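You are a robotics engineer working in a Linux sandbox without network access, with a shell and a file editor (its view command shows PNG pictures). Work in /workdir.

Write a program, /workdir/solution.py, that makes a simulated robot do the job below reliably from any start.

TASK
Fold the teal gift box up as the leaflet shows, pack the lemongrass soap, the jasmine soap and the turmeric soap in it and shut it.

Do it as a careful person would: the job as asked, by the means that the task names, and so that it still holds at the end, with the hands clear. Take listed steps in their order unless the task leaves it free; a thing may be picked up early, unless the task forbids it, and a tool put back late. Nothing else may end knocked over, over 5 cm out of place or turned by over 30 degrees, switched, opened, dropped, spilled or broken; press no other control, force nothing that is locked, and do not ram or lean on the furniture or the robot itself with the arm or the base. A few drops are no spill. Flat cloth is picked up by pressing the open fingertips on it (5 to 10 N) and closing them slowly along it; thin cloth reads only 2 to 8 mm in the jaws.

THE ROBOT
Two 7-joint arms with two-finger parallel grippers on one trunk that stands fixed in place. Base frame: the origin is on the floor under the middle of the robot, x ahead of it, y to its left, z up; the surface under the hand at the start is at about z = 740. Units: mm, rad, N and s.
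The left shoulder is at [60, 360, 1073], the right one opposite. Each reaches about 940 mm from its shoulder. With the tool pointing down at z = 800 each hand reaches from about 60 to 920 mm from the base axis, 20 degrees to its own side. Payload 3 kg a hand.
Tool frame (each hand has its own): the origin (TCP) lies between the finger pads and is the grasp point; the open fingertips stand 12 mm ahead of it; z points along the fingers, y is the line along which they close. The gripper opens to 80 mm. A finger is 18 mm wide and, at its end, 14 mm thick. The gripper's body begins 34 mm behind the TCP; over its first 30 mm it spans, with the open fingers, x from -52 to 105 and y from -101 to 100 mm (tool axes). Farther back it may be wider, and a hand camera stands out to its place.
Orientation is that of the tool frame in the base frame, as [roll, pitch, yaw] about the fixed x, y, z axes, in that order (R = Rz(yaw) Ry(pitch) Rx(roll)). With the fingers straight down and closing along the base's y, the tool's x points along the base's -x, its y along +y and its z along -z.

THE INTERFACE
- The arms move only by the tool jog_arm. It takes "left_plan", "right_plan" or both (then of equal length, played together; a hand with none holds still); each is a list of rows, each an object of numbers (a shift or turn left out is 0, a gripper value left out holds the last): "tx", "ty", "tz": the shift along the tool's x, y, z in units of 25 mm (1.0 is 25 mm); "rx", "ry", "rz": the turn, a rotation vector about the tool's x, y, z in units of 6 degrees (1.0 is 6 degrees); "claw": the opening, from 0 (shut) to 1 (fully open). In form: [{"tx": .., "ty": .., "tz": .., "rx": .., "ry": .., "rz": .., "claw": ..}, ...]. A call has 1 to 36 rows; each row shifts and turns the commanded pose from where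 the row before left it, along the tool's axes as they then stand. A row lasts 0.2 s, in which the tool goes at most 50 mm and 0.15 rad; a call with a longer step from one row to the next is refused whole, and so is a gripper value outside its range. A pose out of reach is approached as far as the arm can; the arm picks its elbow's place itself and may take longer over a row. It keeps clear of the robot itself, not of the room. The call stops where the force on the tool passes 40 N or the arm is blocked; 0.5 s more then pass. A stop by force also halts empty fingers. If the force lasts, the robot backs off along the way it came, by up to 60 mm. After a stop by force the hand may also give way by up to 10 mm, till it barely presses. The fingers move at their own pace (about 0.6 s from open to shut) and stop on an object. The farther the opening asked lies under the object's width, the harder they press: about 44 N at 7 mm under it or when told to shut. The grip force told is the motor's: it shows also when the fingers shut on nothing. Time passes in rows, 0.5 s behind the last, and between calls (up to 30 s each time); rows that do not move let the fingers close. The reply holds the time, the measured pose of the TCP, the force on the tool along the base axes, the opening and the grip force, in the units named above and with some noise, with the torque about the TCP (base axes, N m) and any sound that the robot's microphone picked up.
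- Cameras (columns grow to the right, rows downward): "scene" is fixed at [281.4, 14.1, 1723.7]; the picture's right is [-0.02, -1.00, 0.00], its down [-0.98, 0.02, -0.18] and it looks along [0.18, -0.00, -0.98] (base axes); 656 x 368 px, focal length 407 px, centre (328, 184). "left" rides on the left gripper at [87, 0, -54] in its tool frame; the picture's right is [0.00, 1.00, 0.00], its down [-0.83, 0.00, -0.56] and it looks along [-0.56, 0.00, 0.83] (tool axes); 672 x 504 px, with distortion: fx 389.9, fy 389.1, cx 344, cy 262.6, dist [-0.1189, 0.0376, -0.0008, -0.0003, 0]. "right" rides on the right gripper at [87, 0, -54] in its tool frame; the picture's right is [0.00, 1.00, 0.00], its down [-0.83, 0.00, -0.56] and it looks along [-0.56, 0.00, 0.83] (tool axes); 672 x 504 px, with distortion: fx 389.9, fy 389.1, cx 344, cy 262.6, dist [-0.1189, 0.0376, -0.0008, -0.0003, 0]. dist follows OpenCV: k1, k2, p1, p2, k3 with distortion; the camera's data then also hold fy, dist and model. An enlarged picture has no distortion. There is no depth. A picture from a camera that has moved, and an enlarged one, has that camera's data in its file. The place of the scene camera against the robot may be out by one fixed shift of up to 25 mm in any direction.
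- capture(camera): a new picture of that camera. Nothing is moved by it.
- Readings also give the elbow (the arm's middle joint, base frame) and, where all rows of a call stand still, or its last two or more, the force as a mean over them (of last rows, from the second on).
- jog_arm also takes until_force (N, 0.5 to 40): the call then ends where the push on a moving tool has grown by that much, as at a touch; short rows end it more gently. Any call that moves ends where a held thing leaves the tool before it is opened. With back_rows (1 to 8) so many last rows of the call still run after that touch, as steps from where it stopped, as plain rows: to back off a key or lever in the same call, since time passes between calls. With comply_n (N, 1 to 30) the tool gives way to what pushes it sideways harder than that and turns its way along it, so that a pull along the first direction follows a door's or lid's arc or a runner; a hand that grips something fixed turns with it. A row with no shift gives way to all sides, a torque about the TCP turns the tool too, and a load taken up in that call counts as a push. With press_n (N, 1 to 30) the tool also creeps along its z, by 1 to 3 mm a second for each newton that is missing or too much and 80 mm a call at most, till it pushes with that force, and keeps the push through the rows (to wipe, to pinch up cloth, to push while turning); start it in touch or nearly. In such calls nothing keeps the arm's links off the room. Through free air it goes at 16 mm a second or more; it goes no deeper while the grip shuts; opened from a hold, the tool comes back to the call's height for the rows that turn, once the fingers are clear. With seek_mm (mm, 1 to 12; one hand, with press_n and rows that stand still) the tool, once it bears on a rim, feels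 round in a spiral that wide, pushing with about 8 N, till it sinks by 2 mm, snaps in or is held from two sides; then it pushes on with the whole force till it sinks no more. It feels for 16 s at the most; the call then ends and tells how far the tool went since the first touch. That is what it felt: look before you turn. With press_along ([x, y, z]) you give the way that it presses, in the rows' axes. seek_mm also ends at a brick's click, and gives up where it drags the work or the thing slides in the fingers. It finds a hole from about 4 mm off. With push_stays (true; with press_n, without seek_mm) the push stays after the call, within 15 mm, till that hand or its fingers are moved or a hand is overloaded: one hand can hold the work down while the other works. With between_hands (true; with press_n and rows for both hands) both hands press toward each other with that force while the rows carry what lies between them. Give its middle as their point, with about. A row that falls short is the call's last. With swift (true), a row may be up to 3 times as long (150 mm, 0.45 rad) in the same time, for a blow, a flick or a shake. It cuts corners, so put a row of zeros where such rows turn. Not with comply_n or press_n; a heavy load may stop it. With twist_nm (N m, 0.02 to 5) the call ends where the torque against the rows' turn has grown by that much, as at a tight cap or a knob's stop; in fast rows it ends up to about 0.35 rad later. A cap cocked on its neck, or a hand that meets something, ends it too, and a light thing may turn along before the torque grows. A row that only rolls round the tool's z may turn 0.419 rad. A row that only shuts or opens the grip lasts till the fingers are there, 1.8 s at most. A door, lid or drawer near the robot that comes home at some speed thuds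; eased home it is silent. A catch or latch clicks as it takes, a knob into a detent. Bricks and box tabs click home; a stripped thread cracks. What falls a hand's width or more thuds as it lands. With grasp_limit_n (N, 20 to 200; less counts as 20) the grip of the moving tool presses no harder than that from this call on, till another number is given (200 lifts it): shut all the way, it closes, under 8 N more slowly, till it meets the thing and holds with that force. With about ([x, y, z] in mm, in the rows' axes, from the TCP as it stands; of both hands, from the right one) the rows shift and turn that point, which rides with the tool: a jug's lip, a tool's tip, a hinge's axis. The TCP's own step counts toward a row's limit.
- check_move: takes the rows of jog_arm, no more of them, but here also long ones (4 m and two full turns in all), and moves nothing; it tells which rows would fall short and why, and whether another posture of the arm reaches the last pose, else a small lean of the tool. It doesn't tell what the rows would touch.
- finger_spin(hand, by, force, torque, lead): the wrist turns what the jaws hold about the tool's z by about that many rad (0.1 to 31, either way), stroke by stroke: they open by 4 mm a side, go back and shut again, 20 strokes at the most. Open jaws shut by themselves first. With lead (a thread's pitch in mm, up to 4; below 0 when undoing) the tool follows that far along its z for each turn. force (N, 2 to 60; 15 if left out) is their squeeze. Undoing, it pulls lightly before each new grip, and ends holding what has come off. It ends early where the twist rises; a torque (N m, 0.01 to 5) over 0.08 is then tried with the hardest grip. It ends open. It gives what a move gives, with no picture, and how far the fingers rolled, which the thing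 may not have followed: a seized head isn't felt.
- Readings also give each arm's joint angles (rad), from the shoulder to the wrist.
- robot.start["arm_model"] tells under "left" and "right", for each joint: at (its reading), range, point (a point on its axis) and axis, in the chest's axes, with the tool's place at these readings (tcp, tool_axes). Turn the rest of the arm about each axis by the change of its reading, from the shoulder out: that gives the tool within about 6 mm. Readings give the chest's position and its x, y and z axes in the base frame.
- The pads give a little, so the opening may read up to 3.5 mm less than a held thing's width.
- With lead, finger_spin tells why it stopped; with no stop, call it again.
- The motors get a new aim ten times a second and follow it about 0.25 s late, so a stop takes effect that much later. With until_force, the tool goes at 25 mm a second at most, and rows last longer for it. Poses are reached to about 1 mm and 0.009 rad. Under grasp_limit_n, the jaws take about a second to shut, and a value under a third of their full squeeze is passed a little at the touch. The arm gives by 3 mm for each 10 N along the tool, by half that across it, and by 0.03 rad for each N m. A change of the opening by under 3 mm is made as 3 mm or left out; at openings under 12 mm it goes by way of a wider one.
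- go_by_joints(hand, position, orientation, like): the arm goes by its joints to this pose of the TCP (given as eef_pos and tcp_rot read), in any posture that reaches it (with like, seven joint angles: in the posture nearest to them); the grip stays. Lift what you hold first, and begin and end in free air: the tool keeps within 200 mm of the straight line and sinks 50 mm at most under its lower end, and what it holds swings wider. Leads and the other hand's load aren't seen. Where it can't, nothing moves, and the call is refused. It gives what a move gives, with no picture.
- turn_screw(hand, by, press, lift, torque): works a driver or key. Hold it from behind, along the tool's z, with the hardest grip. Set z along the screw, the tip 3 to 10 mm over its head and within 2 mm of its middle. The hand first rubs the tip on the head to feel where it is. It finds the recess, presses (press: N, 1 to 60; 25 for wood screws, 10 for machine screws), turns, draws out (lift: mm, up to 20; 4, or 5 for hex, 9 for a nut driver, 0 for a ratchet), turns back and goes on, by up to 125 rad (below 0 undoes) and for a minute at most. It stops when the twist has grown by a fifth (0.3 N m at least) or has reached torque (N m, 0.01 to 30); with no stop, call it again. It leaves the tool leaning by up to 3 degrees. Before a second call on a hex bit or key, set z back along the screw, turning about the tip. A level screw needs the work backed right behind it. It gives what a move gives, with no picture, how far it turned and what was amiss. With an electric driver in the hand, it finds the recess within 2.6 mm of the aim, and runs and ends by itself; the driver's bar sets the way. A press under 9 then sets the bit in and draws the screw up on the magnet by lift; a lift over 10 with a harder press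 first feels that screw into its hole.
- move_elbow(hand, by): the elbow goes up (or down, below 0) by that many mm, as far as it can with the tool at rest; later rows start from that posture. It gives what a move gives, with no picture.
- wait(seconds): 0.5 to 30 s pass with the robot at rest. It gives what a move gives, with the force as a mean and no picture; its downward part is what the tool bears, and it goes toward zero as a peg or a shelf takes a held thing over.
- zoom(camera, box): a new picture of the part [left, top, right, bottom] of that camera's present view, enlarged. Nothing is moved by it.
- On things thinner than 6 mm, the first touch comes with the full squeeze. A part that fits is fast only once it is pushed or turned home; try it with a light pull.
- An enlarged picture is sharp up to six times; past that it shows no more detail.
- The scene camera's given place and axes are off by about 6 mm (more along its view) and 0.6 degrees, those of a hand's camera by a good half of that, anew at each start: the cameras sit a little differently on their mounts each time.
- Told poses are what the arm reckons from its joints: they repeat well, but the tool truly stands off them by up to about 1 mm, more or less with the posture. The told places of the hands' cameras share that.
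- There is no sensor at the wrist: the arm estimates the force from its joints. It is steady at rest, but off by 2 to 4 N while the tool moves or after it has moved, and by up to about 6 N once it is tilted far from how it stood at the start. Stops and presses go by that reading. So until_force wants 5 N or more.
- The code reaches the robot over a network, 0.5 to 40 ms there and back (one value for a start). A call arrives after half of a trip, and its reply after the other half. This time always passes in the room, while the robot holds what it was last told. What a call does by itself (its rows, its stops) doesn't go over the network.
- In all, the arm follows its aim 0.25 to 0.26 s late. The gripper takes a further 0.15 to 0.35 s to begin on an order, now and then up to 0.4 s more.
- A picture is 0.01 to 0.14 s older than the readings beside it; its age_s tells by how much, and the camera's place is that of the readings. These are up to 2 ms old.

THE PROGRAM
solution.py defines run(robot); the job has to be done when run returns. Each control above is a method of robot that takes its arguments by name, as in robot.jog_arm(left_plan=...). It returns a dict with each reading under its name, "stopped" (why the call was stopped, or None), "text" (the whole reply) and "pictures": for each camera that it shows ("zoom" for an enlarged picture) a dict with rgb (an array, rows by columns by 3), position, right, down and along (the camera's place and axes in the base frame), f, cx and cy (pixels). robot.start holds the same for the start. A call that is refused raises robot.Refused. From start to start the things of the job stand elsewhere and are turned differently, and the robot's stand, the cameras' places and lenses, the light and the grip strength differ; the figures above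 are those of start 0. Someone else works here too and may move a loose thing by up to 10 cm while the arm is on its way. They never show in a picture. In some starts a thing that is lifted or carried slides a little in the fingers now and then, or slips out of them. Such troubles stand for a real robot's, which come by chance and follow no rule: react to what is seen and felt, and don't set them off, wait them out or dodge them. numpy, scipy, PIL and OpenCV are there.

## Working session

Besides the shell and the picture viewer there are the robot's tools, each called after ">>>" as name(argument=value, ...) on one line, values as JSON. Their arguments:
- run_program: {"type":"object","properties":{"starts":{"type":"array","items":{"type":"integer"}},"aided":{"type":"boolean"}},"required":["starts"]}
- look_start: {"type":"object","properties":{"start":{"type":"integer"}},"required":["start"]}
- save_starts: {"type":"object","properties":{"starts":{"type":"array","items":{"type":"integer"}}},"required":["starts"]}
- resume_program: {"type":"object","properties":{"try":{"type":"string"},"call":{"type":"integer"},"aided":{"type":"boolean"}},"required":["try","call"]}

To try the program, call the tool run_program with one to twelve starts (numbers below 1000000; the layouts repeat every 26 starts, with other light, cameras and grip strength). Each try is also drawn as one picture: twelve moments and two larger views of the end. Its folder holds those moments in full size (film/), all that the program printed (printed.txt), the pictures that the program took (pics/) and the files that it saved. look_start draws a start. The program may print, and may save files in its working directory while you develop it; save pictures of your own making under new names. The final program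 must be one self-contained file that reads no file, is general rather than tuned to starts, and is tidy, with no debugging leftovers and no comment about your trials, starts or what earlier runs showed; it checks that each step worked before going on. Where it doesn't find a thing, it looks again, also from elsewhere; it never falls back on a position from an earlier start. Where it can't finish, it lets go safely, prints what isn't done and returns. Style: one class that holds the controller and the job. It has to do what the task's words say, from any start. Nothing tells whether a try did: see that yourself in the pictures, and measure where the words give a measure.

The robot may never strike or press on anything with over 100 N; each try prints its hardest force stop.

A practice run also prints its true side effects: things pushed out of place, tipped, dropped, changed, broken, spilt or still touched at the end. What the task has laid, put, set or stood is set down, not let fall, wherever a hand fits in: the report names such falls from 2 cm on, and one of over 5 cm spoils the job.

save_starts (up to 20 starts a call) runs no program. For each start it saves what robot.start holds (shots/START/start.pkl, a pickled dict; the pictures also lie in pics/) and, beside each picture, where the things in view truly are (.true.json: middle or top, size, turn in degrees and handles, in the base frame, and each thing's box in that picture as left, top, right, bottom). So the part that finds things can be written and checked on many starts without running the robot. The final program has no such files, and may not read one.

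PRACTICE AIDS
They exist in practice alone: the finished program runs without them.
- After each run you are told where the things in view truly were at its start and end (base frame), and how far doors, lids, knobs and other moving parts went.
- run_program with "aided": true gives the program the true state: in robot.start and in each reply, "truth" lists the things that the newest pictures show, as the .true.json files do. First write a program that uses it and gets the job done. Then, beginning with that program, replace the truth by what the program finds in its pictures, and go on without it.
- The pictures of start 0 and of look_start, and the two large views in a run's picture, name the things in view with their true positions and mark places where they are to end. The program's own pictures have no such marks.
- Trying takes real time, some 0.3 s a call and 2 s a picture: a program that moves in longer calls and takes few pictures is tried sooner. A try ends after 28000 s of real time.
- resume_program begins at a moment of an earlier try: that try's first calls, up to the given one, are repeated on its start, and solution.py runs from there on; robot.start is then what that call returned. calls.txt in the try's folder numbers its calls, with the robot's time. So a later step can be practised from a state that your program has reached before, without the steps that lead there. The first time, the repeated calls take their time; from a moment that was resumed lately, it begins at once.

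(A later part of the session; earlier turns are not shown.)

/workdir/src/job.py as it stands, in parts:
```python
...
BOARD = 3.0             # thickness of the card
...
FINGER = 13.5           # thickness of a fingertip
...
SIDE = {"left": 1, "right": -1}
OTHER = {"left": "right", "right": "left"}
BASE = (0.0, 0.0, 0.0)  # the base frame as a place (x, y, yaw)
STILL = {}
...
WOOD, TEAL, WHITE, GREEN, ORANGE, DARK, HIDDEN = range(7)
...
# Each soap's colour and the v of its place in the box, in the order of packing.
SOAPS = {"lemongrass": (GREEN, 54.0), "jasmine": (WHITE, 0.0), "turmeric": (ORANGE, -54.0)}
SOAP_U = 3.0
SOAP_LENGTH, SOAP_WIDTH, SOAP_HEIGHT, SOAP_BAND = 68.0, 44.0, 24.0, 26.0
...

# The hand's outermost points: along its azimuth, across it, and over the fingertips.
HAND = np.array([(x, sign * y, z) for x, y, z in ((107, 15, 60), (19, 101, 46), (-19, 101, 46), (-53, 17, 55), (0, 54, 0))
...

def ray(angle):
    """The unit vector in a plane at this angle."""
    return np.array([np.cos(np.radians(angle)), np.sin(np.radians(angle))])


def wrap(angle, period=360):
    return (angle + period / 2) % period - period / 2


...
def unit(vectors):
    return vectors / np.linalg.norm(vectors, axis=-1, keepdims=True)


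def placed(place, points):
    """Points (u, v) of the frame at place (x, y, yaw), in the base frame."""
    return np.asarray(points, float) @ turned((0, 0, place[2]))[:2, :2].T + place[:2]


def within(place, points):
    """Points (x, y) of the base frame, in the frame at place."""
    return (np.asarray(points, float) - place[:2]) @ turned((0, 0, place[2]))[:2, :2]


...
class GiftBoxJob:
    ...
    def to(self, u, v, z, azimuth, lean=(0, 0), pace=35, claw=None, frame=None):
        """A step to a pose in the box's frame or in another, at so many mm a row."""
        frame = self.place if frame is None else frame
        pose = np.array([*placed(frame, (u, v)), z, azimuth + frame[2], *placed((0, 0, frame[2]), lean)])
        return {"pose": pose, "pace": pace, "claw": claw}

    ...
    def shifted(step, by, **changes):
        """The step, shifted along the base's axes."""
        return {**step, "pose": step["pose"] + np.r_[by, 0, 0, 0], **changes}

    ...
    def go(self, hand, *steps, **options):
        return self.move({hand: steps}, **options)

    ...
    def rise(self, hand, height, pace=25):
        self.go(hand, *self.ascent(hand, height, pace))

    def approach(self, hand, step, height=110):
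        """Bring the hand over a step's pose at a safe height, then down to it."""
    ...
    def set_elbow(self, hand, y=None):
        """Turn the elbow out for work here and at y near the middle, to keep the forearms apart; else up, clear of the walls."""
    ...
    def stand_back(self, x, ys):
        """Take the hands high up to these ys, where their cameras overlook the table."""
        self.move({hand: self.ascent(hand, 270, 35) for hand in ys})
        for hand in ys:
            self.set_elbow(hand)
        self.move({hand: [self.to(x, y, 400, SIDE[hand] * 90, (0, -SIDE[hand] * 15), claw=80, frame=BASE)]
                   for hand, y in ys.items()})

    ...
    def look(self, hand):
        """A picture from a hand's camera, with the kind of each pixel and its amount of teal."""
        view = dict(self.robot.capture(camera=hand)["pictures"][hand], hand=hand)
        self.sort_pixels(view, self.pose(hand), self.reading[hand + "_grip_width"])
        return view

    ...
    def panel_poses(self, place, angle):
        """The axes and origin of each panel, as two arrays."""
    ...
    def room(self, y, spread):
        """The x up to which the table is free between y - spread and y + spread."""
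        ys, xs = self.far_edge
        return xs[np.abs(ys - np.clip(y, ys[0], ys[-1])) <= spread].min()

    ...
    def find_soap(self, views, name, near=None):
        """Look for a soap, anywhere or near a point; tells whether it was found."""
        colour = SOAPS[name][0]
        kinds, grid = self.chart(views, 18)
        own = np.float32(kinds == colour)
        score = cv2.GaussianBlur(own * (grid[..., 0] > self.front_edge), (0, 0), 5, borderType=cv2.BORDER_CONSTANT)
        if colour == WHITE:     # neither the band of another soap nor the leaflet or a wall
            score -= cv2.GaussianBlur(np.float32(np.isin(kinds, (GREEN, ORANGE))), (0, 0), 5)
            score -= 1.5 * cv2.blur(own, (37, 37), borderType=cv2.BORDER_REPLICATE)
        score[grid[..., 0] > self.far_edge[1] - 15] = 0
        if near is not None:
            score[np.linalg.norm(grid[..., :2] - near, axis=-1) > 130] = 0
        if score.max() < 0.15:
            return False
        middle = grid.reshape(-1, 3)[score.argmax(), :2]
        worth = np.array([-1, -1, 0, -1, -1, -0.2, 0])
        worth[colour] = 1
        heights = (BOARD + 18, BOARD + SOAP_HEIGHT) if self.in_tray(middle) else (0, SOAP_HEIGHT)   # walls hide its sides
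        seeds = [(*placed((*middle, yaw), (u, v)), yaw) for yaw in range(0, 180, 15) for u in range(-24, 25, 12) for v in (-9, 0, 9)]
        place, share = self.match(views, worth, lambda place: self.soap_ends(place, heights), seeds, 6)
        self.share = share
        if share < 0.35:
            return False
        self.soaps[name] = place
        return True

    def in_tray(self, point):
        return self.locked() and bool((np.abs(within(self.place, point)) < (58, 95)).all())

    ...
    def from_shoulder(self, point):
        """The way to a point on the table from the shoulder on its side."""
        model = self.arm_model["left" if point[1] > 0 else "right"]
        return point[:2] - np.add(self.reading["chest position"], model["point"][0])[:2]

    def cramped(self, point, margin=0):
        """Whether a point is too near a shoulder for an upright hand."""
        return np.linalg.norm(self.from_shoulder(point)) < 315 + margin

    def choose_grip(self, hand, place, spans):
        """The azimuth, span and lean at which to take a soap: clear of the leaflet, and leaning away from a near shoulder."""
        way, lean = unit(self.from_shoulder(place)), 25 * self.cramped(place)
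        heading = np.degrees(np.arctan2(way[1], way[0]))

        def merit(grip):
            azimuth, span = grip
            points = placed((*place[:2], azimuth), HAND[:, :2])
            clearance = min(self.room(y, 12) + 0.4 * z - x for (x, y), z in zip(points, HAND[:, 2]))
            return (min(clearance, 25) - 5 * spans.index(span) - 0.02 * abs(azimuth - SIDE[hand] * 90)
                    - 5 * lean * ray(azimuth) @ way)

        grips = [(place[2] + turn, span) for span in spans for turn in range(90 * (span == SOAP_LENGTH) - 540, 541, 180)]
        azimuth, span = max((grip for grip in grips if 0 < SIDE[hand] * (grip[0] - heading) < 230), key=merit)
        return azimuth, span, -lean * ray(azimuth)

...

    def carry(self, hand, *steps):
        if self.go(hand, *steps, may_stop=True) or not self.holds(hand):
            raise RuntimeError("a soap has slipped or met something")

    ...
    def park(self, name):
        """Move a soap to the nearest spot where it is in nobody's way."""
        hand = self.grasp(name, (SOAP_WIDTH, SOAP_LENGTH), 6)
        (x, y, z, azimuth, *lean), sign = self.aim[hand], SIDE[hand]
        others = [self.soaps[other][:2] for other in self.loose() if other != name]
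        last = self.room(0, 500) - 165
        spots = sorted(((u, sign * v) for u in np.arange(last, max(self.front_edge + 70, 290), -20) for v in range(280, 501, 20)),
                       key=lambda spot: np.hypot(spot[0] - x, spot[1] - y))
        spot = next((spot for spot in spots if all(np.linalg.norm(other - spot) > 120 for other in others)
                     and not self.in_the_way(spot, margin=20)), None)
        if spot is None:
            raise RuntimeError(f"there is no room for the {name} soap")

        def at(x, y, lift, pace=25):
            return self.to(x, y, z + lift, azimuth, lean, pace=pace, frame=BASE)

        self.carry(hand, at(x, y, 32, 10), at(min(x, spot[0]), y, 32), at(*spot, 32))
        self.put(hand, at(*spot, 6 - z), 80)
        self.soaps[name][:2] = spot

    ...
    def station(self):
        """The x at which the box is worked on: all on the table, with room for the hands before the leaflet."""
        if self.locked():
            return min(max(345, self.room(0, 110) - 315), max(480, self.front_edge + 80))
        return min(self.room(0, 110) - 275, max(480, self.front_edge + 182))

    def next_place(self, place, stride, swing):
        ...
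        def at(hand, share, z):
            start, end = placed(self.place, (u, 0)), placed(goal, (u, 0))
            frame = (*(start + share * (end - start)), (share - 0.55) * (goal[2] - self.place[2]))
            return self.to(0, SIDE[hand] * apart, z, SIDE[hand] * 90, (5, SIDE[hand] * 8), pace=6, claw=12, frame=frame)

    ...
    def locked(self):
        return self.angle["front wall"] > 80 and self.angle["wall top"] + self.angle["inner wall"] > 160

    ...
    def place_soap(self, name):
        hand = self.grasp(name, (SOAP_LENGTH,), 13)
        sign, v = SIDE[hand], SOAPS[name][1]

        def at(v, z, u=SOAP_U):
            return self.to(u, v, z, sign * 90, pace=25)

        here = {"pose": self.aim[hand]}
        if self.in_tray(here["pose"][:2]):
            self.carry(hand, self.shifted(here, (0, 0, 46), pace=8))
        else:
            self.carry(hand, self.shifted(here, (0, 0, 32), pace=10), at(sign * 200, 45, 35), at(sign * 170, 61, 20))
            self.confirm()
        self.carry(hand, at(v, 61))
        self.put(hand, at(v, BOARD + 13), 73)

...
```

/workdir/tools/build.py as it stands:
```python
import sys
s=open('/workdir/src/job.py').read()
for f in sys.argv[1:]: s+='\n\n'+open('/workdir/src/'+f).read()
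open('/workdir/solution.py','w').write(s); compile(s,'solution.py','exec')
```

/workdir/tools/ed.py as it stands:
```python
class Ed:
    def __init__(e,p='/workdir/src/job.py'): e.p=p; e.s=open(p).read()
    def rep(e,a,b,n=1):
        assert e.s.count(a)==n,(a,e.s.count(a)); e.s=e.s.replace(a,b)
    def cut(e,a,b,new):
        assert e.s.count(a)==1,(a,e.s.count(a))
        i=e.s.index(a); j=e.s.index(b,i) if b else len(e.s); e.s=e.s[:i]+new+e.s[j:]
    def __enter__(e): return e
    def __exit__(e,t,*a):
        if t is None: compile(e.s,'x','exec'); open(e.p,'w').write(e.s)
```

```bash
cd /workdir; grep -B8 -A8 " grasp:.* w70/30" runs/06*/log.txt | cut -c1-190; for r in 066_start22 066_start0; do grep -A28 "carry.*held thing" runs/$r/log.txt | grep "soap\|carry" | cut -c1-150; done
```

```text
runs/068_start7/log.txt-468 1056s rise:218<set_elbow:261 R[32.8 -125.5 270.1]a-90 F[2 1 -3] w80/0 s46y528 err[-0.5 -0.4 0.1] 
runs/068_start7/log.txt-469 1062s set_elbow:273<grasp:741 L[125.4 261.6 400.4]a90 F[-1 1 -1] w80/0 s1y357 R[32.4 -125.4 269.1]a-90 F[1 0 -2] w80/0 s-0y357 err[-0.5 -0.4 0.1] 
runs/068_start7/log.txt-470 1063s grasp:742<place_soap:1093 R[32.4 -125.0 269.1]a-74 F[1 2 -2] w80/0 s0y359 err[-0.5 -0.4 0.1] 
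runs/068_start7/log.txt-471 1065s approach:223<grasp:743 R[49.7 -439.5 130.0]a-74 F[1 3 -2] w80/0 s2y383 err[-0.2 -0.2 -0.2] 
runs/068_start7/log.txt-472 1067s approach:228<grasp:743 R[50.1 -439.5 99.8]a-74 F[1 1 -1] w80/0 s-1y373 err[-0.2 -0.2 -0.2] 
runs/068_start7/log.txt-   soap turmeric [473] True [449.2 -444.1 25.2] err[0.2 -5.1 8.2] z12
runs/068_start7/log.txt-474 1069s grasp:756<place_soap:1093 R[49.8 -443.4 38.0]a-65 F[1 2 -2] w80/0 s-5y356 err[-0.3 -0.2 -0.2] 
runs/068_start7/log.txt-475 1072s grasp:757<place_soap:1093 R[49.7 -443.1 12.8]a-65 F[0 2 -0] w80/0 s-4y360 err[-0.3 -0.2 -0.2] 
runs/068_start7/log.txt:476 1073s grasp:758<place_soap:1093 R[49.7 -443.1 12.9]a-65 F[0 2 -1] w70/30 s-4y360 err[-0.3 -0.2 -0.2] 
runs/068_start7/log.txt-477 1077s carry:765<place_soap:1103 R[20.6 -170.0 60.9]a-91 F[0 2 -4] w70/30 s-4y268 err[-0.5 -0.4 0.1] 
runs/068_start7/log.txt-   fit [478, 479] True [(45, 50), (200, 204)] [406.3 1.6 -0.7] err[-0.1 0.7 0.2] sp[0.2 1.1] RBE81/86 WT73/86 FL51/53 BW47/48
runs/068_start7/log.txt-480 1079s carry:765<place_soap:1105 R[3.0 -53.4 60.2]a-91 F[1 1 -2] w70/30 s-5y221 err[-0.1 0.7 0.2] 
runs/068_start7/log.txt-481 1082s lower:770<put:776 R[3.7 -53.4 16.7]a-91 F[1 2 2] w68/28 s-6y195 err[-0.1 0.7 0.2] 
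runs/068_start7/log.txt-482 1084s put:778<place_soap:1106 R[3.4 -53.7 15.1]a-91 F[1 1 -0] w73/0 s-6y194 err[-0.1 0.7 0.2] 
runs/068_start7/log.txt-483 1086s rise:218<put:780 R[3.7 -53.4 50.0]a-91 F[1 1 -3] w73/0 s-6y213 err[-0.1 0.7 0.2] 
runs/068_start7/log.txt-484 1087s rise:218<put:781 R[3.0 -54.0 131.0]a-91 F[1 1 -3] w73/0 s-2y275 err[-0.1 0.7 0.2] 
runs/068_start7/log.txt-485 1090s approach:223<stand_by:285 L[28.9 125.5 180.3]a90 F[0 0 -1] w80/0 s-0y329 err[-0.1 0.7 0.2] 
384 903s carry:740<place_soap:1078 L[4.9 208.1 45.2]a98 F[-1 0 -0] w0/21 s3y331 err[0.7 -1.1 0.3]  !! ['stopped in row 14 (left hand): the held thing 
   soap lemongrass [390, 391] False 
   soap lemongrass [396, 397, 399, 400] True [357.7 229.1 29.1] err[-0.3 0.1 1.1] z12
   soap jasmine [396, 397, 399, 400] True [510.8 278.9 2.7] err[-0.2 -0.1 -0.3] z12
   soap turmeric [396, 397, 399, 400] True [257.9 -242.8 112.9] err[-0.1 -1.8 -0.1] z12
   soap lemongrass [412] True [358.5 229.3 28.0] err[0.5 0.3 -0.0] z12
325 735s carry:740<place_soap:1078 L[117.1 258.2 44.4]a144 F[0 0 2] w34/0 s1y325 err[0.2 -0.2 0.1]  !! ['stopped in row 7 (left hand): the held thing 
   soap lemongrass [331, 332] False 
   soap lemongrass [337, 338, 340, 341] True [513.0 275.7 69.8] err[-0.0 -0.3 -1.2] z12
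   soap jasmine [337, 338, 340, 341] True [372.0 290.9 10.7] err[-2.0 0.9 -1.3] z12
   soap turmeric [337, 338, 340, 341] True [480.1 -280.3 86.0] err[0.1 -0.3 1.0] z12
   soap lemongrass [353] True [512.8 276.0 70.7] err[-0.2 -0.0 -0.3] z12
```

```bash
cd /workdir; cat > /tmp/e1.py <<'E'
from ed import Ed
with Ed() as e:
    e.rep('''SOAPS = {"lemongrass": (GREEN, 54.0), "jasmine": (WHITE, 0.0), "turmeric": (ORANGE, -54.0)}''',
          '''SOAPS = {"lemongrass": (GREEN, 0.0), "jasmine": (WHITE, 54.0), "turmeric": (ORANGE, -54.0)}''')
    e.cut("# The hand's outermost points","def ray(angle)",'''# The hand's fingers, body and camera as blocks: from and to along its azimuth, half width across, height over the fingertips.
HAND = np.array([(-9, 9, FINGER, 0), (-19, 19, 101, 46), (-53, 107, 17, 55)])


''')
    e.rep('''        score[grid[..., 0] > self.far_edge[1] - 15] = 0
''','''        score[grid[..., 0] > np.minimum(self.far_edge[1] - 15, self.room(0, 110) + 30)] = 0
''')
    e.cut("    def choose_grip(","    def carry(",'''    def obstacles(self, name):
        """Points on the box's raised edges and round the tops of the soaps other than this one."""
        owners, points = self.edge_points[:2]
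        axes, origins = self.panel_poses(self.place, self.angle)
        points = np.einsum("nij,nj->ni", axes[owners], points) + origins[owners]
        rim = np.array([ray(angle) / np.abs(ray(angle)).max() for angle in range(0, 360, 9)]) * (SOAP_LENGTH, SOAP_WIDTH) / 2
        tops = [np.insert(placed(place, rim), 2, SOAP_HEIGHT, 1) for other, place in self.soaps.items() if other != name]
        return np.vstack([points[points[:, 2] > 2 * BOARD], *tops])

    def choose_grip(self, hand, name, grips):
        """The azimuth and lean at which to take a soap, and which of the grips, each a span and an opening, has room."""
        place, obstacles = self.soaps[name], self.obstacles(name)
        way, lean = unit(self.from_shoulder(place)), 25 * self.cramped(place)
        heading = np.degrees(np.arctan2(way[1], way[0]))

        def merit(choice):
            azimuth, grip = choice
            frame, blocks = (*place[:2], azimuth), HAND + np.outer((1, 0, 0), (0, 0, grip[1] / 2, 0))
            along, across = within(frame, obstacles[:, :2]).T
            gap = min(np.max([start - along, along - end, np.abs(across) - half, z - obstacles[:, 2]], 0).min(initial=6)
                      for start, end, half, z in blocks)
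            leaflet = min(self.room(y, 12) + 0.4 * z - x for *ends, half, z in blocks
                          for x, y in placed(frame, [(end, sign * half) for end in ends for sign in SIDE.values()]))
            return (6 * gap + min(leaflet, 25) - 5 * grips.index(grip) - 0.02 * abs(azimuth - SIDE[hand] * 90)
                    - 5 * lean * ray(azimuth) @ way)

        choices = [(place[2] + turn, grip) for grip in grips for turn in range(90 * (grip[0] == SOAP_LENGTH) - 540, 541, 180)]
        azimuth, grip = max((choice for choice in choices if 0 < SIDE[hand] * (choice[0] - heading) < 230), key=merit)
        return azimuth, -lean * ray(azimuth), *grip

    def grasp(self, name, grips, height):
        """Take a soap with one of these grips, with the fingertips so high over its base; gives the hand."""
        for _ in range(4):
            before = self.soaps[name]
            hand = "left" if before[1] > 0 else "right"
            azimuth, lean, span, opening = self.choose_grip(hand, name, grips)
            self.stand_back(self.station() + 130, {OTHER[hand]: -SIDE[hand] * 260})
            self.rise(hand, 150)
            self.set_elbow(hand)
            self.go(hand, self.to(*self.aim[hand][:3], azimuth, lean, frame=BASE))
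            self.approach(hand, self.to(*before[:2], 100, azimuth, lean, claw=80, frame=BASE), height=130)
            if not self.find_soap([self.look(hand)], name, before[:2]):
                self.go(hand, self.to(*before[:2], 170, azimuth, lean, frame=BASE))
                if not self.find_soap([self.look(hand)], name, before[:2]):
                    raise RuntimeError(f"the {name} soap is gone")
            place = self.soaps[name]
            turn = wrap(place[2] - before[2], 180)
            if np.linalg.norm((place - before)[:2]) < 12 and abs(turn) < 12:
                break
        else:
            raise RuntimeError(f"the {name} soap does not lie still")
        height += BOARD * self.in_tray(place[:2])
        step = self.to(*place[:2], height, azimuth + turn, placed((0, 0, turn), lean), pace=3, claw=opening, frame=BASE)
        self.go(hand, self.shifted(step, (0, 0, 45 - height), pace=15), STILL)
        self.go(hand, step, until_force=10)
        self.go(hand, {"claw": 0}, STILL, STILL, grasp_limit_n=30)
        if abs(self.reading[hand + "_grip_width"] - span) > 6:
            raise RuntimeError(f"the {name} soap is not in the fingers")
        self.load = hand, {**step, "claw": None}
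        return hand

''')
    e.rep('''        hand = self.grasp(name, (SOAP_WIDTH, SOAP_LENGTH), 6)
''','''        hand = self.grasp(name, [(SOAP_WIDTH, 80), (SOAP_LENGTH, 80), (SOAP_WIDTH, 56)], 6)
''')
    e.rep('''        self.carry(hand, at(x, y, 32, 10), at(min(x, spot[0]), y, 32), at(*spot, 32))
''','''        lift = 44 if self.creased else 32
        self.carry(hand, at(x, y, lift, 10), at(min(x, spot[0]), y, lift), at(*spot, lift))
''')
    e.rep('''        hand = self.grasp(name, (SOAP_LENGTH,), 13)
''','''        hand = self.grasp(name, [(SOAP_LENGTH, 80), (SOAP_LENGTH, 75)], 13)
''')
    e.rep('''        if self.locked():
            return min(max(345, self.room(0, 110) - 315), max(480, self.front_edge + 80))
        return min(self.room(0, 110) - 275, max(480, self.front_edge + 182))
''','''        if not self.locked():
            return min(self.room(0, 110) - 275, max(480, self.front_edge + 182))
        x = min(self.room(0, 110) - 353, max(480, self.front_edge + 80))
        return max(x, 350) if self.angle["back wall"] > 20 else x    # the lid is tucked in from the robot's side
''')
E
./py /tmp/e1.py; for a in "0 230" "5 220" "23 180" "13 244"; do ./py tools/dry.py $a 2>&1 | tail -4; done
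```

```text
slide_box [403.  -8.  10.] 
slide_box [415.   0.   0.] 
The box is folded, packed and shut.
2714 276 {'fold_up:987': (4, 'bump/body'), 'fold_up:989': (4, 'body/bump'), 'fold_ear:1008': (8, 'body/bump'), 'close_lid:1194': (8, 'body/bump'), 'close_lid:1195': (8, 'bump/body')}
slide_box [392.   0.   0.] 
slide_box [405.   0.   0.] 
The box is folded, packed and shut.
3218 330 {'fold_up:987': (4, 'bump/body'), 'fold_up:989': (4, 'body/bump'), 'fold_ear:1008': (8, 'body/bump'), 'close_lid:1194': (8, 'body/bump'), 'close_lid:1195': (8, 'bump/body')}
slide_box [365.   0.   0.] 
The box is folded, packed and shut.
2642 265 {'fold_up:987': (4, 'bump/body'), 'fold_up:989': (4, 'body/bump'), 'fold_ear:1008': (8, 'body/bump'), 'close_lid:1194': (8, 'body/bump'), 'close_lid:1195': (8, 'bump/body')}
slide_box [416.   0.   0.] 
slide_box [429.   0.   0.] 
The box is folded, packed and shut.
3125 323 {'fold_up:987': (4, 'bump/body'), 'fold_up:989': (4, 'body/bump'), 'fold_ear:1008': (8, 'body/bump'), 'close_lid:1194': (8, 'body/bump'), 'close_lid:1195': (8, 'bump/body')}
```

```bash
cd /workdir; cat src/t_opt.py; ./py tools/build.py t_log.py t_opt.py
```

```text
(no output)
```

>>> run_program(starts=[31,39,49,41], aided=true)

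```text
start 31: the program ran to its end; ended at 1569 s after 717 calls; force stops 4, the hardest at 46 N; side effects: none; picture: runs/070_start31/film.png
truly, at the start (base frame, mm): teal gift box middle [438.0, -41.0, 741.0], turned 103.0 degrees; lemongrass soap middle [280.0, 259.0, 752.0], turned -59.0 degrees; teal gift box inside top [436.0, -41.0, 743.0], turned 103.0 degrees; jasmine soap middle [513.0, 263.0, 752.0], turned -29.0 degrees; turmeric soap middle [488.0, -206.0, 752.0], turned 71.0 degrees; teal gift box left front ear middle [545.0, -135.0, 741.0], turned to 0.0 degrees (shut 90.0, open 0.0); teal gift box left side middle [465.0, -154.0, 741.0], turned to 0.0 degrees (shut 90.0, open 0.0); teal gift box right front ear middle [492.0, 91.0, 741.0], turned to 0.0 degrees (shut 90.0, open 0.0); teal gift box wall top middle [539.0, -17.0, 741.0], turned to -0.0 degrees (shut 90.0, open 0.0); teal gift box left back ear middle [386.0, -172.0, 741.0], turned to 0.0 degrees (shut 90.0, open 0.0); teal gift box inner wall middle [561.0, -12.0, 741.0], turned to 0.0 degrees (shut 90.0, open 0.0); leaflet middle [777.0, 7.0, 873.0], turned -99.0 degrees; teal gift box front wall middle [517.0, -22.0, 741.0], turned to -0.0 degrees (shut 90.0, open 0.0); teal gift box right side middle [412.0, 72.0, 741.0], turned to 0.0 degrees (shut 90.0, open 0.0); teal gift box back wall middle [359.0, -59.0, 741.0], turned to -0.0 degrees (shut 90.0, open 0.0); teal gift box right back ear middle [333.0, 54.0, 741.0], turned to 0.0 degrees (shut 90.0, open 0.0)
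truly, at the end (base frame, mm): teal gift box middle [348.0, 2.0, 741.0], turned -94.0 degrees; teal gift box inside top [350.0, 1.0, 743.0], turned -94.0 degrees; teal gift box left lid wing middle [360.0, 92.0, 764.0], turned to 93.5 degrees (shut 90.0, open 0.0); teal gift box right lid wing middle [346.0, -90.0, 764.0], turned to 90.6 degrees (shut 90.0, open 0.0); teal gift box left side middle [356.0, 98.0, 761.0], turned to 89.4 degrees (shut 90.0, open 0.0); teal gift box right side middle [341.0, -95.0, 761.0], turned to 89.7 degrees (shut 90.0, open 0.0); teal gift box lid middle [355.0, 1.0, 779.0], turned to 94.9 degrees (shut 90.0, open 0.0); teal gift box back wall middle [411.0, -3.0, 761.0], turned to 86.9 degrees (shut 90.0, open 0.0); teal gift box wall top middle [290.0, 6.0, 781.0], turned to 87.0 degrees (shut 90.0, open 0.0); teal gift box lid flap middle [298.0, 6.0, 762.0], turned to 84.4 degrees (shut 90.0, open 0.0); teal gift box inner wall middle [294.0, 6.0, 762.0], turned to 92.0 degrees (shut 90.0, open 0.0); teal gift box front wall middle [287.0, 6.0, 761.0], turned to 89.2 degrees (shut 90.0, open 0.0); leaflet middle [777.0, 7.0, 873.0], turned -99.0 degrees
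truly, parts that move: teal gift box left front ear turns from 90 (shut) to 0 (open) degrees: 0 at the start, -39.7 to 145.9 on the way, 89.5 at the end; teal gift box left side turns from 90 (shut) to 0 (open) degrees: 0 at the start, -0.2 to 149.2 on the way, 89.4 at the end; teal gift box right front ear turns from 90 (shut) to 0 (open) degrees: 0 at the start, -43.9 to 145.6 on the way, 89.5 at the end; teal gift box wall top turns from 90 (shut) to 0 (open) degrees: -0 at the start, -0 to 98.2 on the way, 87 at the end; teal gift box left back ear turns from 90 (shut) to 0 (open) degrees: 0 at the start, -39.7 to 145.3 on the way, 89.2 at the end; teal gift box inner wall turns from 90 (shut) to 0 (open) degrees: 0 at the start, -0.4 to 110.3 on the way, 92 at the end; teal gift box front wall turns from 90 (shut) to 0 (open) degrees: -0 at the start, -0 to 90.6 on the way, 89.2 at the end; teal gift box right side turns from 90 (shut) to 0 (open) degrees: 0 at the start, 0 to 150.2 on the way, 89.7 at the end
While arranging things: stopped in row 21 (left hand): the force on the tool passed its limit at 40 N (the readings are from after the stop); the commanded pose is now the measured one
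Trying again: stopped in row 4 (left hand): the force on the tool passed its limit at 46 N (the readings are from after the stop); the commanded pose is now the measured one
Trying again: stopped in row 4 (left hand): the force on the tool passed its limit at 41 N (the readings are from after the stop); the commanded pose is now the measured one
Trying again: stopped in row 5 (left hand): the force on the tool passed its limit at 42 N (the readings are from after the stop); the commanded pose is now the measured one
The box is folded, packed and shut.
717 calls LFE90 LS89 RFE90 WT87 LBE89 IW92 FW89 RS90 BW87 RBE89 LID95 RW91 FL84 LW94

start 39: the program ran to its end; ended at 1157 s after 521 calls; force stops 0; side effects: none; picture: runs/070_start39/film.png
truly, at the start (base frame, mm): teal gift box middle [440.0, 145.0, 741.0], turned -76.0 degrees; lemongrass soap middle [572.0, 351.0, 752.0], turned -97.0 degrees; teal gift box inside top [441.0, 146.0, 743.0], turned -76.0 degrees; jasmine soap middle [361.0, 428.0, 752.0], turned 30.0 degrees; turmeric soap middle [552.0, -146.0, 752.0], turned -90.0 degrees; leaflet middle [802.0, 17.0, 873.0], turned -92.0 degrees; teal gift box right lid wing middle [620.0, 81.0, 741.0], turned to 0.0 degrees (shut 90.0, open 0.0); teal gift box right back ear middle [546.0, 52.0, 741.0], turned to 0.0 degrees (shut 90.0, open 0.0); teal gift box right side middle [468.0, 33.0, 741.0], turned to 0.0 degrees (shut 90.0, open 0.0); teal gift box lid middle [592.0, 183.0, 741.0], turned to -0.0 degrees (shut 90.0, open 0.0); teal gift box back wall middle [518.0, 165.0, 741.0], turned to -0.0 degrees (shut 90.0, open 0.0); teal gift box lid flap middle [662.0, 200.0, 741.0], turned to 0.0 degrees (shut 90.0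, open 0.0); teal gift box right front ear middle [388.0, 13.0, 741.0], turned to 0.0 degrees (shut 90.0, open 0.0); teal gift box left back ear middle [490.0, 277.0, 741.0], turned to 0.0 degrees (shut 90.0, open 0.0); teal gift box left side middle [412.0, 258.0, 741.0], turned to 0.0 degrees (shut 90.0, open 0.0); teal gift box left lid wing middle [569.0, 287.0, 741.0], turned to 0.0 degrees (shut 90.0, open 0.0)
truly, at the end (base frame, mm): teal gift box middle [351.0, 3.0, 741.0], turned -94.0 degrees; teal gift box inside top [353.0, 3.0, 743.0], turned -94.0 degrees; teal gift box left lid wing middle [363.0, 94.0, 765.0], turned to 93.9 degrees (shut 90.0, open 0.0); teal gift box right lid wing middle [349.0, -89.0, 765.0], turned to 89.5 degrees (shut 90.0, open 0.0); teal gift box left side middle [358.0, 100.0, 761.0], turned to 89.2 degrees (shut 90.0, open 0.0); teal gift box right side middle [344.0, -93.0, 761.0], turned to 89.2 degrees (shut 90.0, open 0.0); teal gift box lid middle [358.0, 3.0, 779.0], turned to 94.4 degrees (shut 90.0, open 0.0); teal gift box wall top middle [293.0, 8.0, 781.0], turned to 86.9 degrees (shut 90.0, open 0.0); teal gift box back wall middle [413.0, -1.0, 761.0], turned to 86.8 degrees (shut 90.0, open 0.0); teal gift box lid flap middle [301.0, 7.0, 763.0], turned to 84.9 degrees (shut 90.0, open 0.0); teal gift box inner wall middle [296.0, 8.0, 762.0], turned to 92.1 degrees (shut 90.0, open 0.0); teal gift box front wall middle [289.0, 8.0, 761.0], turned to 89.2 degrees (shut 90.0, open 0.0); leaflet middle [802.0, 17.0, 873.0], turned -92.0 degrees
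truly, parts that move: teal gift box right lid wing turns from 90 (shut) to 0 (open) degrees: 0 at the start, 0 to 158.7 on the way, 89.5 at the end; teal gift box right back ear turns from 90 (shut) to 0 (open) degrees: 0 at the start, -36 to 145.6 on the way, 89.4 at the end; teal gift box right side turns from 90 (shut) to 0 (open) degrees: 0 at the start, 0 to 148.3 on the way, 89.2 at the end; teal gift box lid turns from 90 (shut) to 0 (open) degrees: -0 at the start, -0 to 94.4 on the way, 94.4 at the end; teal gift box back wall turns from 90 (shut) to 0 (open) degrees: -0 at the start, -0.2 to 90.6 on the way, 86.8 at the end; teal gift box lid flap turns from 90 (shut) to 0 (open) degrees: 0 at the start, 0 to 107.9 on the way, 84.9 at the end; teal gift box right front ear turns from 90 (shut) to 0 (open) degrees: 0 at the start, -36.1 to 145.2 on the way, 89.5 at the end; teal gift box left back ear turns from 90 (shut) to 0 (open) degrees: 0 at the start, -38.5 to 145.7 on the way, 89.3 at the end
The box is folded, packed and shut.
521 calls RW90 RBE89 RS89 LID94 BW87 FL85 RFE90 LBE89 LS89 LW94 FW89 WT87 LFE90 IW92

start 49: the program ran to its end; ended at 1120 s after 521 calls; force stops 0; side effects: none; picture: runs/070_start49/film.png
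truly, at the start (base frame, mm): teal gift box middle [389.0, -9.0, 741.0], turned -99.0 degrees; lemongrass soap middle [386.0, 365.0, 752.0], turned -115.0 degrees; teal gift box inside top [391.0, -9.0, 743.0], turned -99.0 degrees; jasmine soap middle [497.0, 265.0, 752.0], turned 127.0 degrees; turmeric soap middle [468.0, -222.0, 752.0], turned -11.0 degrees; teal gift box right lid wing middle [531.0, -138.0, 741.0], turned to 0.0 degrees (shut 90.0, open 0.0); teal gift box right back ear middle [451.0, -136.0, 741.0], turned to 0.0 degrees (shut 90.0, open 0.0); teal gift box lid middle [545.0, -33.0, 741.0], turned to -0.0 degrees (shut 90.0, open 0.0); teal gift box back wall middle [470.0, -21.0, 741.0], turned to -0.0 degrees (shut 90.0, open 0.0); leaflet middle [737.0, -106.0, 873.0], turned -100.0 degrees; teal gift box lid flap middle [616.0, -44.0, 741.0], turned to 0.0 degrees (shut 90.0, open 0.0); teal gift box right side middle [372.0, -124.0, 741.0], turned to 0.0 degrees (shut 90.0, open 0.0); teal gift box left lid wing middle [564.0, 72.0, 741.0], turned to 0.0 degrees (shut 90.0, open 0.0); teal gift box left back ear middle [487.0, 93.0, 741.0], turned to 0.0 degrees (shut 90.0, open 0.0); teal gift box right front ear middle [290.0, -111.0, 741.0], turned to 0.0 degrees (shut 90.0, open 0.0); teal gift box left side middle [407.0, 106.0, 741.0], turned to 0.0 degrees (shut 90.0, open 0.0)
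truly, at the end (base frame, mm): teal gift box middle [351.0, 3.0, 741.0], turned -94.0 degrees; teal gift box inside top [352.0, 3.0, 743.0], turned -94.0 degrees; teal gift box left lid wing middle [363.0, 93.0, 765.0], turned to 93.3 degrees (shut 90.0, open 0.0); teal gift box right lid wing middle [348.0, -89.0, 765.0], turned to 90.1 degrees (shut 90.0, open 0.0); teal gift box left side middle [358.0, 99.0, 761.0], turned to 89.8 degrees (shut 90.0, open 0.0); teal gift box right side middle [343.0, -93.0, 761.0], turned to 89.7 degrees (shut 90.0, open 0.0); teal gift box right back ear middle [403.0, -76.0, 761.0], turned to 89.2 degrees (shut 90.0, open 0.0); teal gift box lid middle [358.0, 2.0, 779.0], turned to 94.7 degrees (shut 90.0, open 0.0); teal gift box wall top middle [292.0, 7.0, 781.0], turned to 88.9 degrees (shut 90.0, open 0.0); teal gift box back wall middle [413.0, -2.0, 761.0], turned to 86.9 degrees (shut 90.0, open 0.0); teal gift box lid flap middle [300.0, 7.0, 762.0], turned to 84.6 degrees (shut 90.0, open 0.0); teal gift box inner wall middle [296.0, 7.0, 762.0], turned to 90.1 degrees (shut 90.0, open 0.0); teal gift box front wall middle [289.0, 8.0, 761.0], turned to 89.2 degrees (shut 90.0, open 0.0); leaflet middle [737.0, -106.0, 873.0], turned -100.0 degrees
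truly, parts that move: teal gift box right lid wing turns from 90 (shut) to 0 (open) degrees: 0 at the start, 0 to 159.3 on the way, 90.1 at the end; teal gift box right back ear turns from 90 (shut) to 0 (open) degrees: 0 at the start, -44 to 145.6 on the way, 89.2 at the end; teal gift box lid turns from 90 (shut) to 0 (open) degrees: -0 at the start, -0.3 to 94.7 on the way, 94.7 at the end; teal gift box back wall turns from 90 (shut) to 0 (open) degrees: -0 at the start, -0.1 to 90.7 on the way, 86.9 at the end; teal gift box lid flap turns from 90 (shut) to 0 (open) degrees: 0 at the start, 0 to 109.4 on the way, 84.6 at the end; teal gift box right side turns from 90 (shut) to 0 (open) degrees: 0 at the start, 0 to 150.2 on the way, 89.7 at the end; teal gift box left lid wing turns from 90 (shut) to 0 (open) degrees: 0 at the start, 0 to 158.9 on the way, 93.3 at the end; teal gift box left back ear turns from 90 (shut) to 0 (open) degrees: 0 at the start, -46.4 to 145.6 on the way, 89.3 at the end
Trying again: the left hand finds no footing
Trying again: the left hand finds no footing
While arranging things: a pose is out of reach
The box is folded, packed and shut.
521 calls RW90 RBE89 LID95 BW87 FL85 RS90 LW93 LBE89 RFE90 LS90 FW89 WT89 LFE90 IW90

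start 41: the program ran to its end; ended at 1306 s after 593 calls; force stops 0; side effects: none; picture: runs/070_start41/film.png
truly, at the start (base frame, mm): teal gift box middle [379.0, 36.0, 741.0], turned -53.0 degrees; lemongrass soap middle [419.0, 272.0, 752.0], turned 20.0 degrees; teal gift box inside top [380.0, 37.0, 743.0], turned -53.0 degrees; jasmine soap middle [568.0, 270.0, 752.0], turned 80.0 degrees; turmeric soap middle [445.0, -225.0, 752.0], turned 85.0 degrees; teal gift box right side middle [449.0, -57.0, 741.0], turned to 0.0 degrees (shut 90.0, open 0.0); teal gift box right front ear middle [384.0, -107.0, 741.0], turned to 0.0 degrees (shut 90.0, open 0.0); teal gift box left lid wing middle [441.0, 217.0, 741.0], turned to 0.0 degrees (shut 90.0, open 0.0); teal gift box front wall middle [314.0, -14.0, 741.0], turned to -0.0 degrees (shut 90.0, open 0.0); teal gift box wall top middle [296.0, -28.0, 741.0], turned to -0.0 degrees (shut 90.0, open 0.0); teal gift box right back ear middle [513.0, -7.0, 741.0], turned to 0.0 degrees (shut 90.0, open 0.0); teal gift box inner wall middle [278.0, -41.0, 741.0], turned to 0.0 degrees (shut 90.0, open 0.0); teal gift box left back ear middle [372.0, 177.0, 741.0], turned to 0.0 degrees (shut 90.0, open 0.0); teal gift box lid flap middle [560.0, 175.0, 741.0], turned to 0.0 degrees (shut 90.0, open 0.0); teal gift box back wall middle [443.0, 85.0, 741.0], turned to -0.0 degrees (shut 90.0, open 0.0); teal gift box lid middle [504.0, 131.0, 741.0], turned to -0.0 degrees (shut 90.0, open 0.0)
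truly, at the end (base frame, mm): teal gift box middle [351.0, 0.0, 741.0], turned -93.0 degrees; teal gift box inside top [353.0, 0.0, 743.0], turned -93.0 degrees; teal gift box left lid wing middle [361.0, 91.0, 764.0], turned to 93.6 degrees (shut 90.0, open 0.0); teal gift box right lid wing middle [351.0, -92.0, 764.0], turned to 90.6 degrees (shut 90.0, open 0.0); teal gift box left side middle [356.0, 96.0, 761.0], turned to 90.4 degrees (shut 90.0, open 0.0); teal gift box right side middle [346.0, -96.0, 761.0], turned to 90.4 degrees (shut 90.0, open 0.0); teal gift box lid middle [358.0, 0.0, 778.0], turned to 95.1 degrees (shut 90.0, open 0.0); teal gift box back wall middle [414.0, -3.0, 761.0], turned to 86.9 degrees (shut 90.0, open 0.0); teal gift box wall top middle [293.0, 3.0, 781.0], turned to 87.5 degrees (shut 90.0, open 0.0); teal gift box lid flap middle [301.0, 3.0, 761.0], turned to 84.2 degrees (shut 90.0, open 0.0); teal gift box inner wall middle [296.0, 3.0, 762.0], turned to 91.4 degrees (shut 90.0, open 0.0); teal gift box front wall middle [289.0, 3.0, 761.0], turned to 89.2 degrees (shut 90.0, open 0.0); leaflet middle [759.0, 89.0, 873.0], turned -87.0 degrees
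truly, parts that move: teal gift box right side turns from 90 (shut) to 0 (open) degrees: 0 at the start, 0 to 150.3 on the way, 90.4 at the end; teal gift box right front ear turns from 90 (shut) to 0 (open) degrees: 0 at the start, -44.5 to 145.2 on the way, 89.5 at the end; teal gift box left lid wing turns from 90 (shut) to 0 (open) degrees: 0 at the start, 0 to 159.5 on the way, 93.6 at the end; teal gift box front wall turns from 90 (shut) to 0 (open) degrees: -0 at the start, -0.1 to 90 on the way, 89.2 at the end; teal gift box wall top turns from 90 (shut) to 0 (open) degrees: -0 at the start, -0 to 98.5 on the way, 87.5 at the end; teal gift box right back ear turns from 90 (shut) to 0 (open) degrees: 0 at the start, -44.4 to 145.5 on the way, 89.3 at the end; teal gift box inner wall turns from 90 (shut) to 0 (open) degrees: 0 at the start, -1.2 to 110.5 on the way, 91.4 at the end; teal gift box left back ear turns from 90 (shut) to 0 (open) degrees: 0 at the start, -44 to 145.4 on the way, 89.3 at the end
Trying again: stopped in row 14 (right hand): the force on the tool changed by as much as was asked; the commanded pose now lies on the row's line, as far along as the tool got
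The box is folded, packed and shut.
593 calls RS90 RFE90 LW94 FW89 WT88 RBE89 IW91 LBE89 FL84 BW87 LID95 RW91 LS90 LFE90
```

```bash
cd /workdir; cat > tools/tr.sh <<'E'
#!/bin/bash
# show troubles with context
f=runs/$1/log.txt
grep -n -B${2:-3} -A${3:-1} "passed its limit\|out of reach\|REFUSED\|LET GO" $f | grep -v "let_go" | sed -e 's/!! \[.\(stopped in row [0-9]* ([a-z]* hand)\): the force on the tool/!! \1/' | cut -c1-${4:-235}
E
chmod +x tools/tr.sh; tools/tr.sh 070_start31 3 0
```

```text
84-94 172s slide_box:877<arrange:904 L[-13.3 -58.3 49.9]a57 F[2 1 -0] w12/0 s53y477 R[110.7 58.4 49.6]a-123 F[0 -2 -1] w12/0 s29y408 err[-0.2 -0.1 -0.1] 
85-95 176s land:235<slide_box:879 L[-14.3 -58.1 4.9]a57 F[-1 5 13] w11/0 s53y468 err[0.0 -0.3 -0.1] 
86-96 180s land:235<slide_box:879 R[109.9 58.8 4.6]a-123 F[-2 -1 14] w12/0 s29y389 err[0.0 -0.3 -0.1] 
87:97 184s slide_box:880<arrange:904 L[62.8 -82.8 5.0]a115 F[2 3 1] w12/0 s41y452 R[32.6 84.8 5.3]a-65 F[-1 -2 -1] w12/0 s45y445 err[22.2 30.6 -45.2]  !! stopped in row 21 (left hand) passed its limit at 40 N (the readings are from aft
90:   LET GO
--
198-212 432s approach:223<lift_edge:954 L[-22.8 155.1 75.3]a180 F[1 0 0] w0/22 s16y388 err[-0.6 0.0 -0.0] 
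199-213 435s approach:228<lift_edge:954 L[-22.0 155.7 10.7]a180 F[3 1 1] w0/21 s20y386 err[-0.6 0.0 -0.0] 
200-214 438s land:235<lift_edge:955 L[-22.4 155.8 0.5]a180 F[3 2 4] w0/22 s20y385 err[-0.6 0.0 -0.0] 
201:215 439s lift_edge:958<fold_up:985 L[-21.9 152.9 2.2]a180 F[2 1 0] w0/0 s20y384 err[-0.6 0.1 -0.1]  !! stopped in row 4 (left hand) passed its limit at 46 N (the readings are from after the stop); the commanded pose is now the meas
204:   LET GO
--
232-242 501s approach:223<lift_edge:954 L[-21.5 155.4 74.8]a181 F[2 1 0] w0/22 s16y385 err[-0.2 0.2 -0.1] 
233-243 502s approach:228<lift_edge:954 L[-21.6 154.8 10.2]a181 F[3 2 -0] w0/22 s21y384 err[-0.2 0.2 -0.1] 
234-244 505s land:235<lift_edge:955 L[-22.3 154.4 0.5]a181 F[1 3 7] w0/23 s21y383 err[-0.2 0.1 -0.0] 
235:245 507s lift_edge:958<fold_up:985 L[-22.1 153.3 1.3]a181 F[3 1 0] w0/0 s21y382 err[-0.2 0.5 0.0]  !! stopped in row 4 (left hand) passed its limit at 41 N (the readings are from after the stop); the commanded pose is now the measu
238:   LET GO
--
265-272 567s approach:223<lift_edge:954 L[-22.3 154.5 74.9]a182 F[2 2 0] w0/24 s17y386 err[-0.3 -0.0 -0.0] 
266-273 569s approach:228<lift_edge:954 L[-22.1 154.6 10.3]a182 F[1 2 0] w0/24 s20y379 err[-0.3 -0.0 -0.0] 
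267-274 572s land:235<lift_edge:955 L[-22.2 154.5 0.3]a182 F[2 3 4] w0/24 s21y378 err[-0.3 -0.0 -0.0] 
268:275 573s lift_edge:958<fold_up:985 L[-22.2 151.5 1.2]a182 F[0 7 -2] w8/4 s21y376 err[-0.7 2.5 -0.2]  !! stopped in row 5 (left hand) passed its limit at 42 N (the readings are from after the stop); the commanded pose is now the mea
271:   LET GO
```

```bash
cd /workdir; tools/tr.sh 070_start49 7 0; echo; grep -n -B9 -A1 "fold_front.*changed by" runs/070_start41/log.txt | cut -c1-200
```

```text
291-=== 11 fold the back wall (call 289)
292-290 654s approach:223<hold:938 L[-71.7 55.1 110.4]a90 F[1 -1 2] w80/0 s18y390 err[0.1 -0.5 0.1] 
293-291 655s approach:228<hold:938 L[-71.3 55.3 75.2]a90 F[1 -2 2] w80/0 s8y315 err[0.1 -0.5 0.1] 
294-   fit [292, 293] True [(77, 79), (149, 150)] [293.3 1.1 -0.3] err[0.2 -1.3 0.2] sp[0.1 0.9] LBE83/86 WT77/90 IW92/89 FL50/53
295-294 656s land:235<hold:940 L[-71.6 56.8 72.3]a90 F[1 -1 1] w80/0 s7y310 err[0.2 -1.3 0.2] 
298:   LET GO
--
320-   fit [314, 315] True [(167, 174), (301, 302)] [293.7 1.8 -0.4] err[0.7 -0.6 0.1] sp[0.0 0.5] LBE83/86 WT75/90 IW92/89 FL49/53 BW-0/-0
321-316 695s approach:223<hold:938 L[-71.8 54.9 110.5]a90 F[1 -2 1] w80/0 s18y387 err[0.6 -0.6 0.1] 
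322-317 696s approach:228<hold:938 L[-71.8 54.8 74.6]a90 F[0 -2 1] w80/0 s7y312 err[0.6 -0.6 0.1] 
323-   fit [318, 319] True [(64, 65), (147, 150)] [293.2 1.9 -0.4] err[0.1 -0.5 0.1] sp[0.2 0.4] LBE83/86 WT75/90 IW92/89 FL48/53 BW0/-0
324-320 697s land:235<hold:940 L[-71.0 55.2 74.7]a90 F[0 -2 2] w80/0 s7y313 err[0.1 -0.5 0.1]  !! ["stopped in row 1 (left hand): the arm was blocked (arm near the robot's body); the commanded pose is now the measured one"] STOP stoppe
327:   LET GO
--
362-355 788s set_elbow:273<stand_by:286 L[-71.5 54.7 2.5]a90 F[-0 1 21] w80/0 s53y438 R[30.9 -124.7 270.2]a-90 F[1 1 2] w80/0 s42y556 err[0.5 -1.0 -0.0] 
363-356 789s stand_by:288<settle:918 R[30.9 -124.9 180.1]a-90 F[0 0 2] w80/0 s35y512 err[0.5 -1.0 -0.0] 
364-357 791s approach:223<stand_by:285 L[-71.3 55.0 76.8]a89 F[0 -2 1] w80/0 s50y472 err[0.5 -1.0 -0.0] 
369:   LET GO

230-238 527s land:235<hold:940 L[100.6 28.4 3.4]a91 F[-4 5 18] w80/0 s42y408 err[-0.4 1.0 -0.1] 
231-239 529s approach:223<lift_edge:954 R[-166.1 -58.7 75.3]a-90 F[1 0 1] w0/29 s30y392 err[-0.4 0.8 -0.0] 
232-240 530s approach:228<lift_edge:954 R[-166.9 -58.1 10.2]a-89 F[1 -0 2] w0/28 s30y345 err[-0.4 0.8 -0.0] 
233-241 533s land:235<lift_edge:955 R[-167.0 -58.1 0.7]a-89 F[-1 -0 6] w0/28 s31y340 err[-0.5 1.0 -0.0] 
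234-242 535s lift_edge:958<fold_front:1032 R[-159.7 -58.1 0.9]a-89 F[-10 -4 7] w0/28 s32y346 err[-0.6 1.2 -0.0] 
235-243 540s lift_edge:966<fold_front:1032 R[-119.9 -58.3 64.9]a-89 F[-1 1 1] w0/29 s30y388 err[-1.7 1.1 -0.1] FW7 WT8
236-244 545s fold_front:1033<lock_front:1105 R[-181.7 -58.1 7.2]a-89 F[0 1 2] w30/0 s29y330 err[-1.7 1.1 -0.1] 
237-245 549s fold_front:1035<lock_front:1105 R[-122.1 -58.0 62.7]a-89 F[-3 1 3] w30/0 s27y374 err[-2.3 1.5 -0.3] FW32 WT47 IW13
238-246 552s fold_front:1036<lock_front:1105 R[-66.2 -57.9 55.8]a-89 F[-1 0 6] w30/0 s29y383 err[-2.4 1.6 -0.4] RFE87 FW68 WT78 IW11 LS88
239:247 555s fold_front:1037<lock_front:1105 R[-51.4 -57.6 36.7]a-89 F[-0 -0 8] w30/0 s30y379 err[-2.4 1.8 -0.4] RFE89 FW84 WT94 IW16 LS90 !! ["stopped in row 14 (right hand): the force on the tool ch
240-248 561s let_go:313<lock_front:1105 R[-51.1 -58.5 177.8]a-89 F[0 -0 1] w80/0 s34y458 err[-18.8 2.6 -3.7] IW6
```

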